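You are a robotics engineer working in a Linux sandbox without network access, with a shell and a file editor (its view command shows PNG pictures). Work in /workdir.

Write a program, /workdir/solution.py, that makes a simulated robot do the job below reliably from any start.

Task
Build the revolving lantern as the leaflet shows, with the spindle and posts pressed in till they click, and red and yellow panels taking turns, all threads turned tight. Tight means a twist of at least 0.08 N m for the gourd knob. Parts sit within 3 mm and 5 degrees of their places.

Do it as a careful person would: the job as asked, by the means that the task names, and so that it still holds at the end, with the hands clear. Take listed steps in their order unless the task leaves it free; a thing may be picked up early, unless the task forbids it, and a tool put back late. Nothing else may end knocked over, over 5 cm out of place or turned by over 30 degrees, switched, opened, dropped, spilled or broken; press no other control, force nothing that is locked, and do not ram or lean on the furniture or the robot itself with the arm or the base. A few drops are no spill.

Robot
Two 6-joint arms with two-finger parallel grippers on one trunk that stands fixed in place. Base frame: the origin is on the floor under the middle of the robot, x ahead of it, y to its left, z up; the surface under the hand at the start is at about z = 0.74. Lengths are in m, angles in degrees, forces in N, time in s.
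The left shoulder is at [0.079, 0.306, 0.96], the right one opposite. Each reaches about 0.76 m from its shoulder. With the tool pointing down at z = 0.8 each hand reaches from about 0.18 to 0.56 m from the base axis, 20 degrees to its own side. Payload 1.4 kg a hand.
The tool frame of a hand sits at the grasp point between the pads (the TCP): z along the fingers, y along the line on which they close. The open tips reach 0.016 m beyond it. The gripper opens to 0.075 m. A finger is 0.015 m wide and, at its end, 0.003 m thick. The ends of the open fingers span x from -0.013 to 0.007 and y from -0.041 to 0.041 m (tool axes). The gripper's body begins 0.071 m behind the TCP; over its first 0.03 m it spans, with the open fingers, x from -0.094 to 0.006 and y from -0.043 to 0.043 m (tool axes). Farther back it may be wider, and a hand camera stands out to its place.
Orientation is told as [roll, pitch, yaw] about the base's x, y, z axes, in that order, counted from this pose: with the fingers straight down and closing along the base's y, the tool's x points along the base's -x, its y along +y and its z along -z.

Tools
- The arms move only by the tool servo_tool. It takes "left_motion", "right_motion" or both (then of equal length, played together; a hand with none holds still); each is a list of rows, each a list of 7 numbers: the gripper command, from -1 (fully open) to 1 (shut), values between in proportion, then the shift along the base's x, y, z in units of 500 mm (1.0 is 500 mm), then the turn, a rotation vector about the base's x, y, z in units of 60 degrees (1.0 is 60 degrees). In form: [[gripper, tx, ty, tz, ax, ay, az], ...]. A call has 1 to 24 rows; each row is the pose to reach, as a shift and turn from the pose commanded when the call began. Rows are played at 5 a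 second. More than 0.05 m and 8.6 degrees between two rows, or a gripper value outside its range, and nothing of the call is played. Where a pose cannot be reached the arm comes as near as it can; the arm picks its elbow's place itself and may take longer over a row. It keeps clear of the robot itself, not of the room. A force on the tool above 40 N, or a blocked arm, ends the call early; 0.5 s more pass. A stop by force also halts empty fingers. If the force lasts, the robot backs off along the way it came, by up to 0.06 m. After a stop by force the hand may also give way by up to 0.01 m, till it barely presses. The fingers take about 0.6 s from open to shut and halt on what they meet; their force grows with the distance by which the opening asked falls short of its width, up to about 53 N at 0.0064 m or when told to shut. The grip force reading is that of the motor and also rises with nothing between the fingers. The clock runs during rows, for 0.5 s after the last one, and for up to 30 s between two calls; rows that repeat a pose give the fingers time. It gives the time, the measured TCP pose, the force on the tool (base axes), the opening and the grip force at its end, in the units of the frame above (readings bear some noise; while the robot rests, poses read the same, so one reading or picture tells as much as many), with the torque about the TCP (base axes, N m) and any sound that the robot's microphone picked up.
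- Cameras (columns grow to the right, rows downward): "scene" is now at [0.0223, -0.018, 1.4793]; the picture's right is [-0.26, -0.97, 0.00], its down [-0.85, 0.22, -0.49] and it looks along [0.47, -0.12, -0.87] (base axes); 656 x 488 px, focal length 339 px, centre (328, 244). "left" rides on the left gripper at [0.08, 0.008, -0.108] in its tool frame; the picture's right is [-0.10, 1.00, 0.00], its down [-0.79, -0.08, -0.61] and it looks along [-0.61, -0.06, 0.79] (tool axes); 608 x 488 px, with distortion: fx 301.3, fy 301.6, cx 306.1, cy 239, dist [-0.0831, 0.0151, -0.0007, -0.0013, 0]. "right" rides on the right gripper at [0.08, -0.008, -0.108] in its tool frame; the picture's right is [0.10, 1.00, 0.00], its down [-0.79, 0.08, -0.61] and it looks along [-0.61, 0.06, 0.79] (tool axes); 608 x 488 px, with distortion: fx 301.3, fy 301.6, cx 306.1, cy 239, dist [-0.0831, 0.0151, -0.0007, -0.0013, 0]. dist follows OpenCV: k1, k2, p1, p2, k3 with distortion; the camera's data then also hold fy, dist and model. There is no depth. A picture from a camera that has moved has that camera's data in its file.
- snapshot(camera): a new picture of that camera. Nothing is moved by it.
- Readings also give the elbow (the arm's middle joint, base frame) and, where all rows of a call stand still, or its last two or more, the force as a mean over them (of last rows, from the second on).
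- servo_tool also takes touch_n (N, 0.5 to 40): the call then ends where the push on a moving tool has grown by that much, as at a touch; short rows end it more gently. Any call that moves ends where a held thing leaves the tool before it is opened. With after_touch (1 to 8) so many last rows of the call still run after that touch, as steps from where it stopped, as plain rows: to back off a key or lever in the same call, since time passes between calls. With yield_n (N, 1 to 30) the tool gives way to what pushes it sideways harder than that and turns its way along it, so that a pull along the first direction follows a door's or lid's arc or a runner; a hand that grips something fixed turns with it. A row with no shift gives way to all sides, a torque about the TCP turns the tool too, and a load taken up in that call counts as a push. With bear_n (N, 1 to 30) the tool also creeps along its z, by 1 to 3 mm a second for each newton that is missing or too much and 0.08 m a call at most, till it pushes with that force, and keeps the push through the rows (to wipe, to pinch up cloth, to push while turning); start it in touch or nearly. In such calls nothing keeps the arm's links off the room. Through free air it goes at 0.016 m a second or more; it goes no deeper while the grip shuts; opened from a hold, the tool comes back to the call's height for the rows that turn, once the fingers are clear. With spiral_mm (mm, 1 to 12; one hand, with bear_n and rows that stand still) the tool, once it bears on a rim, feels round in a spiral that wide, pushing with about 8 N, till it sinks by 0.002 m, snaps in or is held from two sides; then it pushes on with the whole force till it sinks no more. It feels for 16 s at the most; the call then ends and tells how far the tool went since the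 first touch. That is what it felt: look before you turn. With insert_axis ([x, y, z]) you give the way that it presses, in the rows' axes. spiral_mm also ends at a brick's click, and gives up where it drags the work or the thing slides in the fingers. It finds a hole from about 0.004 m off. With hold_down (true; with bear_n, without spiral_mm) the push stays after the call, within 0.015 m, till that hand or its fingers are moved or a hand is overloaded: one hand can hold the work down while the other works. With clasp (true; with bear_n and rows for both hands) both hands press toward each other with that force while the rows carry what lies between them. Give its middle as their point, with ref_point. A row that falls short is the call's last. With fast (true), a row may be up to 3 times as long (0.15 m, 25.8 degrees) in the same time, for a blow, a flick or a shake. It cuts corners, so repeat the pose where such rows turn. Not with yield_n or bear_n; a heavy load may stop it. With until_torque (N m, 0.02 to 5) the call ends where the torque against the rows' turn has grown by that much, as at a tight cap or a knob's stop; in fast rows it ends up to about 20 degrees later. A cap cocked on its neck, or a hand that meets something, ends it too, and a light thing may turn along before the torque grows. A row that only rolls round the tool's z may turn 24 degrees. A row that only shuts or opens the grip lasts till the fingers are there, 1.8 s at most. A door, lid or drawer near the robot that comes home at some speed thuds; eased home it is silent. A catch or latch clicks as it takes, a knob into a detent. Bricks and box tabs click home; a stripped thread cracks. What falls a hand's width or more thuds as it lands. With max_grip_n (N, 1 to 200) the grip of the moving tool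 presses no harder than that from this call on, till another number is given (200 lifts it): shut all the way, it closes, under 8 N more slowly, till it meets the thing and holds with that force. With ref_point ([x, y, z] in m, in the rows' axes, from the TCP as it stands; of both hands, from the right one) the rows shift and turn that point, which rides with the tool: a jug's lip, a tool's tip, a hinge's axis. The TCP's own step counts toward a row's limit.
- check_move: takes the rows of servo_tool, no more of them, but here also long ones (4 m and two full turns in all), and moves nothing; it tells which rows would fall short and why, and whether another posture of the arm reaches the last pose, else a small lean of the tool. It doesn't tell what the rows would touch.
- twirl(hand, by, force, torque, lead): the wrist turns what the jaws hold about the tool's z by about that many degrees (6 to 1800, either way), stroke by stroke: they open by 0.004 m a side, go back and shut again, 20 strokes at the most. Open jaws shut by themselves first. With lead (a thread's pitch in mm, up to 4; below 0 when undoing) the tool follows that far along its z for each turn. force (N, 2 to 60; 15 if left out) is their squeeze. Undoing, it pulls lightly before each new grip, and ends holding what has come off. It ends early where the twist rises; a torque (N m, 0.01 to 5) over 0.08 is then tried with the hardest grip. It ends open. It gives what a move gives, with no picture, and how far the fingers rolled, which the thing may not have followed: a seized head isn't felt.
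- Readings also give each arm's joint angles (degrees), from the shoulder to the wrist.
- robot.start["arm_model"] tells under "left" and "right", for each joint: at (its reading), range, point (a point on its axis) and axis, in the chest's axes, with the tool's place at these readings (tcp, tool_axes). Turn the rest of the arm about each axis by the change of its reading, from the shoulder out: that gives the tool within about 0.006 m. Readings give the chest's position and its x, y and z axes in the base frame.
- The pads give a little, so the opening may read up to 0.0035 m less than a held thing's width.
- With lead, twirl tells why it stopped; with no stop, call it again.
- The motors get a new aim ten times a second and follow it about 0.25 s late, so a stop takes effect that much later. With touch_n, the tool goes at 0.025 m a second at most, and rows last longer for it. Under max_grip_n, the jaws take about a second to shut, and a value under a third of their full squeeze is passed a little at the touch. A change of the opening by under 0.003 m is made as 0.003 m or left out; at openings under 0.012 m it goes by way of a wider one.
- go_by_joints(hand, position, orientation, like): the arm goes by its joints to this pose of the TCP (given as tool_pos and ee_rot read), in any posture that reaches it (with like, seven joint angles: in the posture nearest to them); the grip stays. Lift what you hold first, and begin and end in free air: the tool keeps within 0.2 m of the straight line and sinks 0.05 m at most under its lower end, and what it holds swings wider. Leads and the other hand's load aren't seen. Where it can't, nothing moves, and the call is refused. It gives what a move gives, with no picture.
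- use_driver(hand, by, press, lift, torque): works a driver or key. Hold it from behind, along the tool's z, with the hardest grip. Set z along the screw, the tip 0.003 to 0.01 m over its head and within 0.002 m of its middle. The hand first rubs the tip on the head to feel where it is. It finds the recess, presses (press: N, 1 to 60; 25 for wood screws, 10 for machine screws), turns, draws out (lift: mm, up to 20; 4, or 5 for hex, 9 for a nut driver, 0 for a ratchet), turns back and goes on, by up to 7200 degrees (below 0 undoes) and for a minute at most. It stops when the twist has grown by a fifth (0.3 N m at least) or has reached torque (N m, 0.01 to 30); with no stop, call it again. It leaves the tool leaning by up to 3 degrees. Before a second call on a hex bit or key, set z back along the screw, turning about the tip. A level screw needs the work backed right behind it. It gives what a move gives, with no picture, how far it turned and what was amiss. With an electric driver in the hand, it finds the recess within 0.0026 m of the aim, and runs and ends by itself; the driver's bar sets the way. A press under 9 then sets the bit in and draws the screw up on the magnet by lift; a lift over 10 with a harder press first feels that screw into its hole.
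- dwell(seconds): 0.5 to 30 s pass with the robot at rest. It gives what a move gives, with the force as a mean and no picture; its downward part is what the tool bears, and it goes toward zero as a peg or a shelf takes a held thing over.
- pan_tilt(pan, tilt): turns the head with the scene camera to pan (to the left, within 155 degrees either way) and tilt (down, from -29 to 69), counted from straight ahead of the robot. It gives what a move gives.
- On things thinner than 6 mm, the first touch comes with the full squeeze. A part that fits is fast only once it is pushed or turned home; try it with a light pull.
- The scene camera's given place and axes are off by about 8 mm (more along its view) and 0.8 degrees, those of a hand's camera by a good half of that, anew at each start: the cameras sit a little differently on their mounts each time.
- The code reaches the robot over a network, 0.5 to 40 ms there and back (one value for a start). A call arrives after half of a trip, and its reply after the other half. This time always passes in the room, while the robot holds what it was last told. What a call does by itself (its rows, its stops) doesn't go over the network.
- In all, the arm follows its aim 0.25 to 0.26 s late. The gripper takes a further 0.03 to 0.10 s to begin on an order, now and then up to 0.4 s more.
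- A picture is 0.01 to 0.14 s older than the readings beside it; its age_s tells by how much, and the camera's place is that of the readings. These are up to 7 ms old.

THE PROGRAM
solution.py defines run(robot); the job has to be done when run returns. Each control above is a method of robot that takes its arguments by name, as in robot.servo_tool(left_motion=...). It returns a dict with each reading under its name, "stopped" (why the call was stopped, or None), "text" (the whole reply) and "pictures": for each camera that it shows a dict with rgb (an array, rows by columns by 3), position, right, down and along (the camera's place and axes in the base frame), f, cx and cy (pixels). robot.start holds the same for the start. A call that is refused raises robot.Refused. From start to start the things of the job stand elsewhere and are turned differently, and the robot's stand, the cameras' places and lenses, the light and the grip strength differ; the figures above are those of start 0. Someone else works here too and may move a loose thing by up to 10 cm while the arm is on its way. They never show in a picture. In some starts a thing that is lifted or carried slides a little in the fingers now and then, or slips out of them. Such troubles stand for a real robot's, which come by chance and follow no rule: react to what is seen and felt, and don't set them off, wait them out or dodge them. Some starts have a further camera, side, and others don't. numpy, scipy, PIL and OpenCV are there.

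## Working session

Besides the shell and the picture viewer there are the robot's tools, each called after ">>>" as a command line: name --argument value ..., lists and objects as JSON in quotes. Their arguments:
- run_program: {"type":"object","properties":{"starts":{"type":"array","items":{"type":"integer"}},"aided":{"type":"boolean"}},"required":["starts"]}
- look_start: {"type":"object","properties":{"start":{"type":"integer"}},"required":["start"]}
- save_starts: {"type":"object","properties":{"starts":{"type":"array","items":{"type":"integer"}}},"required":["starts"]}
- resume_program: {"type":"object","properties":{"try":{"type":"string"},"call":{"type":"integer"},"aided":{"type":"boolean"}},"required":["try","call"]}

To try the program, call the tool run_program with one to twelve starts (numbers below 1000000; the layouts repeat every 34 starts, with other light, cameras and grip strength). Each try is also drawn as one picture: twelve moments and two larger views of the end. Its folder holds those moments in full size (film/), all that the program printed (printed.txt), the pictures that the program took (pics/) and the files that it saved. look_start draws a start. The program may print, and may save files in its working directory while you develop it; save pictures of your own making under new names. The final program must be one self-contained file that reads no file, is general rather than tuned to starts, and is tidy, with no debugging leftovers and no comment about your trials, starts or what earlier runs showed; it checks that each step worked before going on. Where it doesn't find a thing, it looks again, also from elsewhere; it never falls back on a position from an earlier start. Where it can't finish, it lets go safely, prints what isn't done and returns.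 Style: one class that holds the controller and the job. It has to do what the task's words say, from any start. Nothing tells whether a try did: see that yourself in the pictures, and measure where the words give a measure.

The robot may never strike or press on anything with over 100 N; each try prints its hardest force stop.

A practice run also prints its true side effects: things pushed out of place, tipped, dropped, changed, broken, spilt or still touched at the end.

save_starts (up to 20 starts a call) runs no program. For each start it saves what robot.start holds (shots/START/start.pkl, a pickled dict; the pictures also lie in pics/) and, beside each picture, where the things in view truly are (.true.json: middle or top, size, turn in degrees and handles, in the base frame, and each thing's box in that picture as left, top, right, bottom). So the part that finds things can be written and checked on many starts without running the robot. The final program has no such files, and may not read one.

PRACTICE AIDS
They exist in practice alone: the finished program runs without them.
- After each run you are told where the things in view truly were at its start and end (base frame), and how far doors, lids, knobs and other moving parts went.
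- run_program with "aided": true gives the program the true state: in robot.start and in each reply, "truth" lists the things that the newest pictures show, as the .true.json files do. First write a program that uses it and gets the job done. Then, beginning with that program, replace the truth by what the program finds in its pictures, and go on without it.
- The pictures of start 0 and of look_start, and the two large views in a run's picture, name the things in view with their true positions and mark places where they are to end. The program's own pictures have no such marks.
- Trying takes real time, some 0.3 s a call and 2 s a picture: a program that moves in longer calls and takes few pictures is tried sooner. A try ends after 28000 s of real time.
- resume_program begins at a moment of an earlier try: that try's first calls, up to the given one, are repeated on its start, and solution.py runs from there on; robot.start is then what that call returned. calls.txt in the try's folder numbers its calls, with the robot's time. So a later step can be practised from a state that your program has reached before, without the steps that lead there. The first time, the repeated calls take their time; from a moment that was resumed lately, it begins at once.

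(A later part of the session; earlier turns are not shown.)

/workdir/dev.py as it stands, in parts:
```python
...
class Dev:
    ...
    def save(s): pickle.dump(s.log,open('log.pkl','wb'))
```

```bash
cd /workdir && cmp solution.py runs/036_start407/solution.py && cmp solution.py runs/035_start395/solution.py && echo same program && python3 - <<'E'
import numpy as np
# base x,y,turn ; red panels ; yellow panels ; posts   (true end places as reported)
D={407:((.307,-.037,-76),[(.253,.02),(.285,-.112),(.383,-.018)],[(.361,-.093),(.231,-.055),(.329,.038)],[(.286,.051),(.372,.025),(.22,-.011),(.393,-.062),(.241,-.099),(.328,-.124)]),
408:((.31,-.059,-76),[(.289,-.134),(.256,-.003),(.385,-.04)],[(.332,.016),(.364,-.115),(.234,-.078)],[(.288,.028),(.374,.003),(.223,-.034),(.396,-.084),(.245,-.122),(.331,-.147)]),
409:((.326,-.04,-77),[(.38,-.098),(.251,-.058),(.35,.034)],[(.303,-.115),(.274,.017),(.403,-.022)],[(.306,.047),(.392,.021),(.24,-.014),(.412,-.067),(.261,-.102),(.347,-.128)]),
410:((.31,-.052,-77),[(.288,-.126),(.386,-.033),(.257,.005)],[(.333,.023),(.363,-.108),(.234,-.069)],[(.289,.036),(.376,.01),(.224,-.026),(.396,-.078),(.244,-.114),(.331,-.14)]),
411:((.305,-.063,-73),[(.231,-.086),(.362,-.116),(.323,.013)],[(.379,-.04),(.248,-.01),(.287,-.139)],[(.279,.023),(.367,.002),(.217,-.043),(.393,-.084),(.243,-.129),(.331,-.15)]),
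412:((.322,-.045,164),[(.269,.012),(.301,-.119),(.399,-.026)],[(.344,.031),(.376,-.1),(.247,-.063)],[(.301,.043),(.388,.017),(.236,-.019),(.409,-.07),(.257,-.107),(.343,-.132)]),
413:((.317,-.034,-77),[(.295,-.109),(.264,.023),(.393,-.016)],[(.34,.041),(.371,-.091),(.241,-.052)],[(.296,.054),(.383,.027),(.231,-.008),(.403,-.06),(.251,-.096)]),
414:((.316,-.065,163),[(.293,-.139),(.263,-.007),(.392,-.047)],[(.34,.01),(.369,-.122),(.24,-.082)],[(.296,.023),(.382,-.004),(.23,-.038),(.402,-.092),(.249,-.126),(.335,-.153)]),
415:((.309,-.046,-77),[(.286,-.121),(.257,.011),(.385,-.029)],[(.234,-.064),(.362,-.103),(.333,.029)],[(.29,.042),(.375,.015),(.223,-.019),(.395,-.073),(.243,-.107),(.329,-.134)]),
416:((.308,-.051,-78),[(.285,-.125),(.256,.007),(.385,-.034)],[(.233,-.068),(.361,-.109),(.333,.023)],[(.289,.037),(.375,.009),(.223,-.023),(.394,-.079),(.242,-.111)])}
for s,(b,r,y,p) in D.items():
    def err(pts,R,off):
        q=(np.array(pts)-b[:2])@[1,1j]*np.exp(-1j*np.radians(b[2]+off)); k=np.round(np.angle(q)/(np.pi/3))
        return k.astype(int)%6, abs(q-R*np.exp(1j*k*np.pi/3)).max()*1e3
    (kr,er),(ky,ey),(kp,ep)=err(r,.078,30),err(y,.078,30),err(p,.09,0)
    o=['?']*6
    for k in kr:o[k]='R'
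    for k in ky:o[k]='Y'
    print(s,''.join(o),'panels %.1f mm, posts %.1f mm'%(max(er,ey),ep))
from PIL import Image, ImageDraw
import glob,os
S=Image.new('RGB',(380*5,330*2))
for i,s in enumerate(range(407,417)):
    f=sorted(glob.glob(f'runs/036_start{s}/pics/*_left.png'))[-1]
    im=Image.open(f).convert('RGB').crop((120,0,400,243)).resize((380,330),Image.BICUBIC).rotate(180)
    ImageDraw.Draw(im).text((5,5),str(s),fill=(255,255,0)); S.paste(im,((i%5)*380,(i//5)*330))
S.save('v/m.png')
F=sorted(glob.glob('runs/036_start408/pics/*.png'))[-36:-16]
S=Image.new('RGB',(380*5,305*4))
for i,f in enumerate(F):
    im=Image.open(f).convert('RGB').resize((380,305)); ImageDraw.Draw(im).text((5,5),os.path.basename(f),fill=(255,255,0)); S.paste(im,((i%5)*380,(i//5)*305))
S.save('v/m2.png')
E
```

```text
same program
407 YRYRYR panels 0.9 mm, posts 1.4 mm
408 YRYRYR panels 0.7 mm, posts 1.0 mm
409 RYRYRY panels 1.3 mm, posts 1.0 mm
410 YRYRYR panels 1.5 mm, posts 0.8 mm
411 RYRYRY panels 0.6 mm, posts 1.0 mm
412 YRYRYR panels 1.5 mm, posts 1.4 mm
413 YRYRYR panels 0.9 mm, posts 0.8 mm
414 YRYRYR panels 1.3 mm, posts 1.3 mm
415 YRYRYR panels 1.3 mm, posts 1.3 mm
416 YRYRYR panels 1.5 mm, posts 0.9 mm
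```

View /workdir/v/m.png

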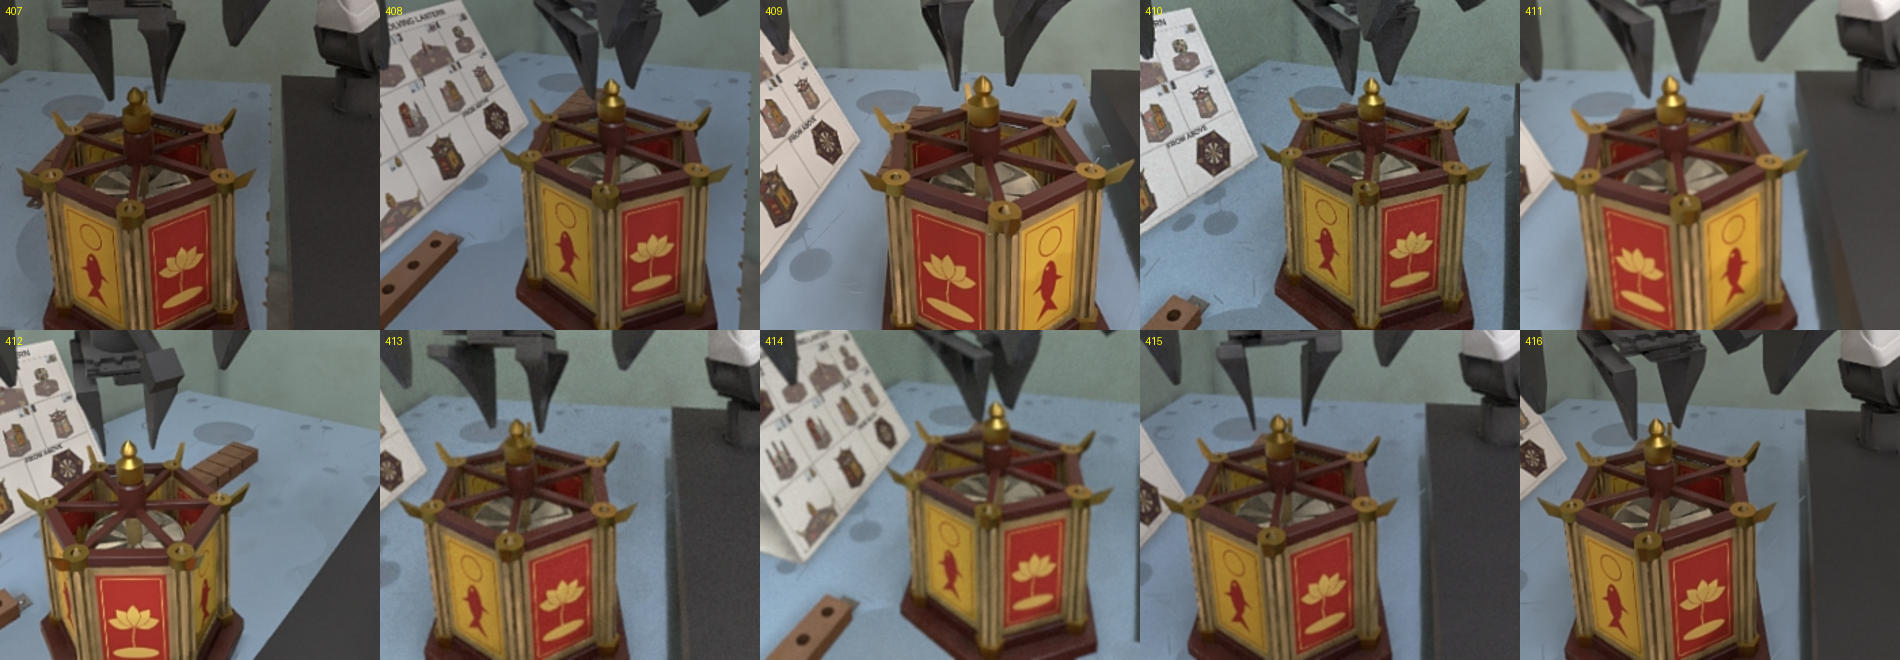

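View /workdir/v/m2.png

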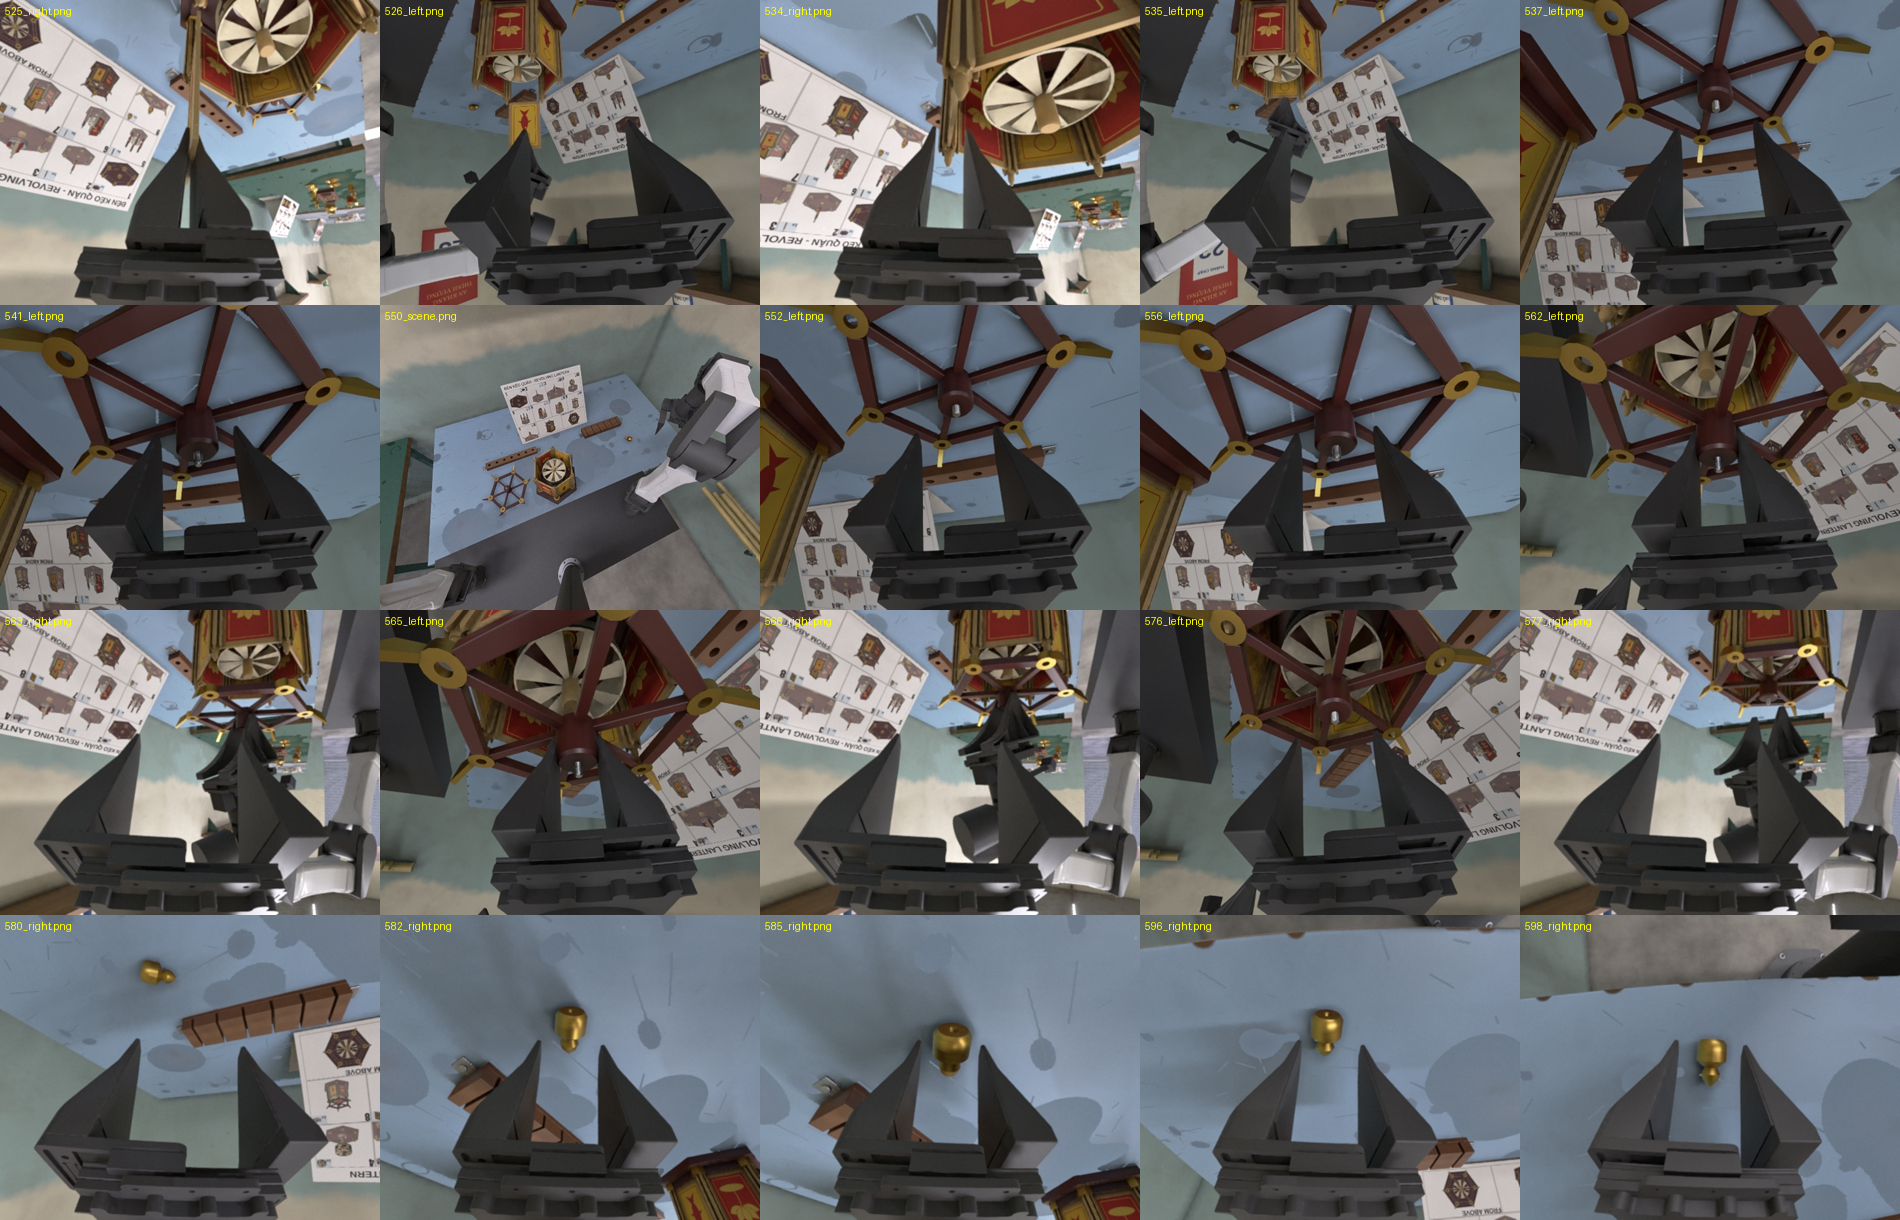

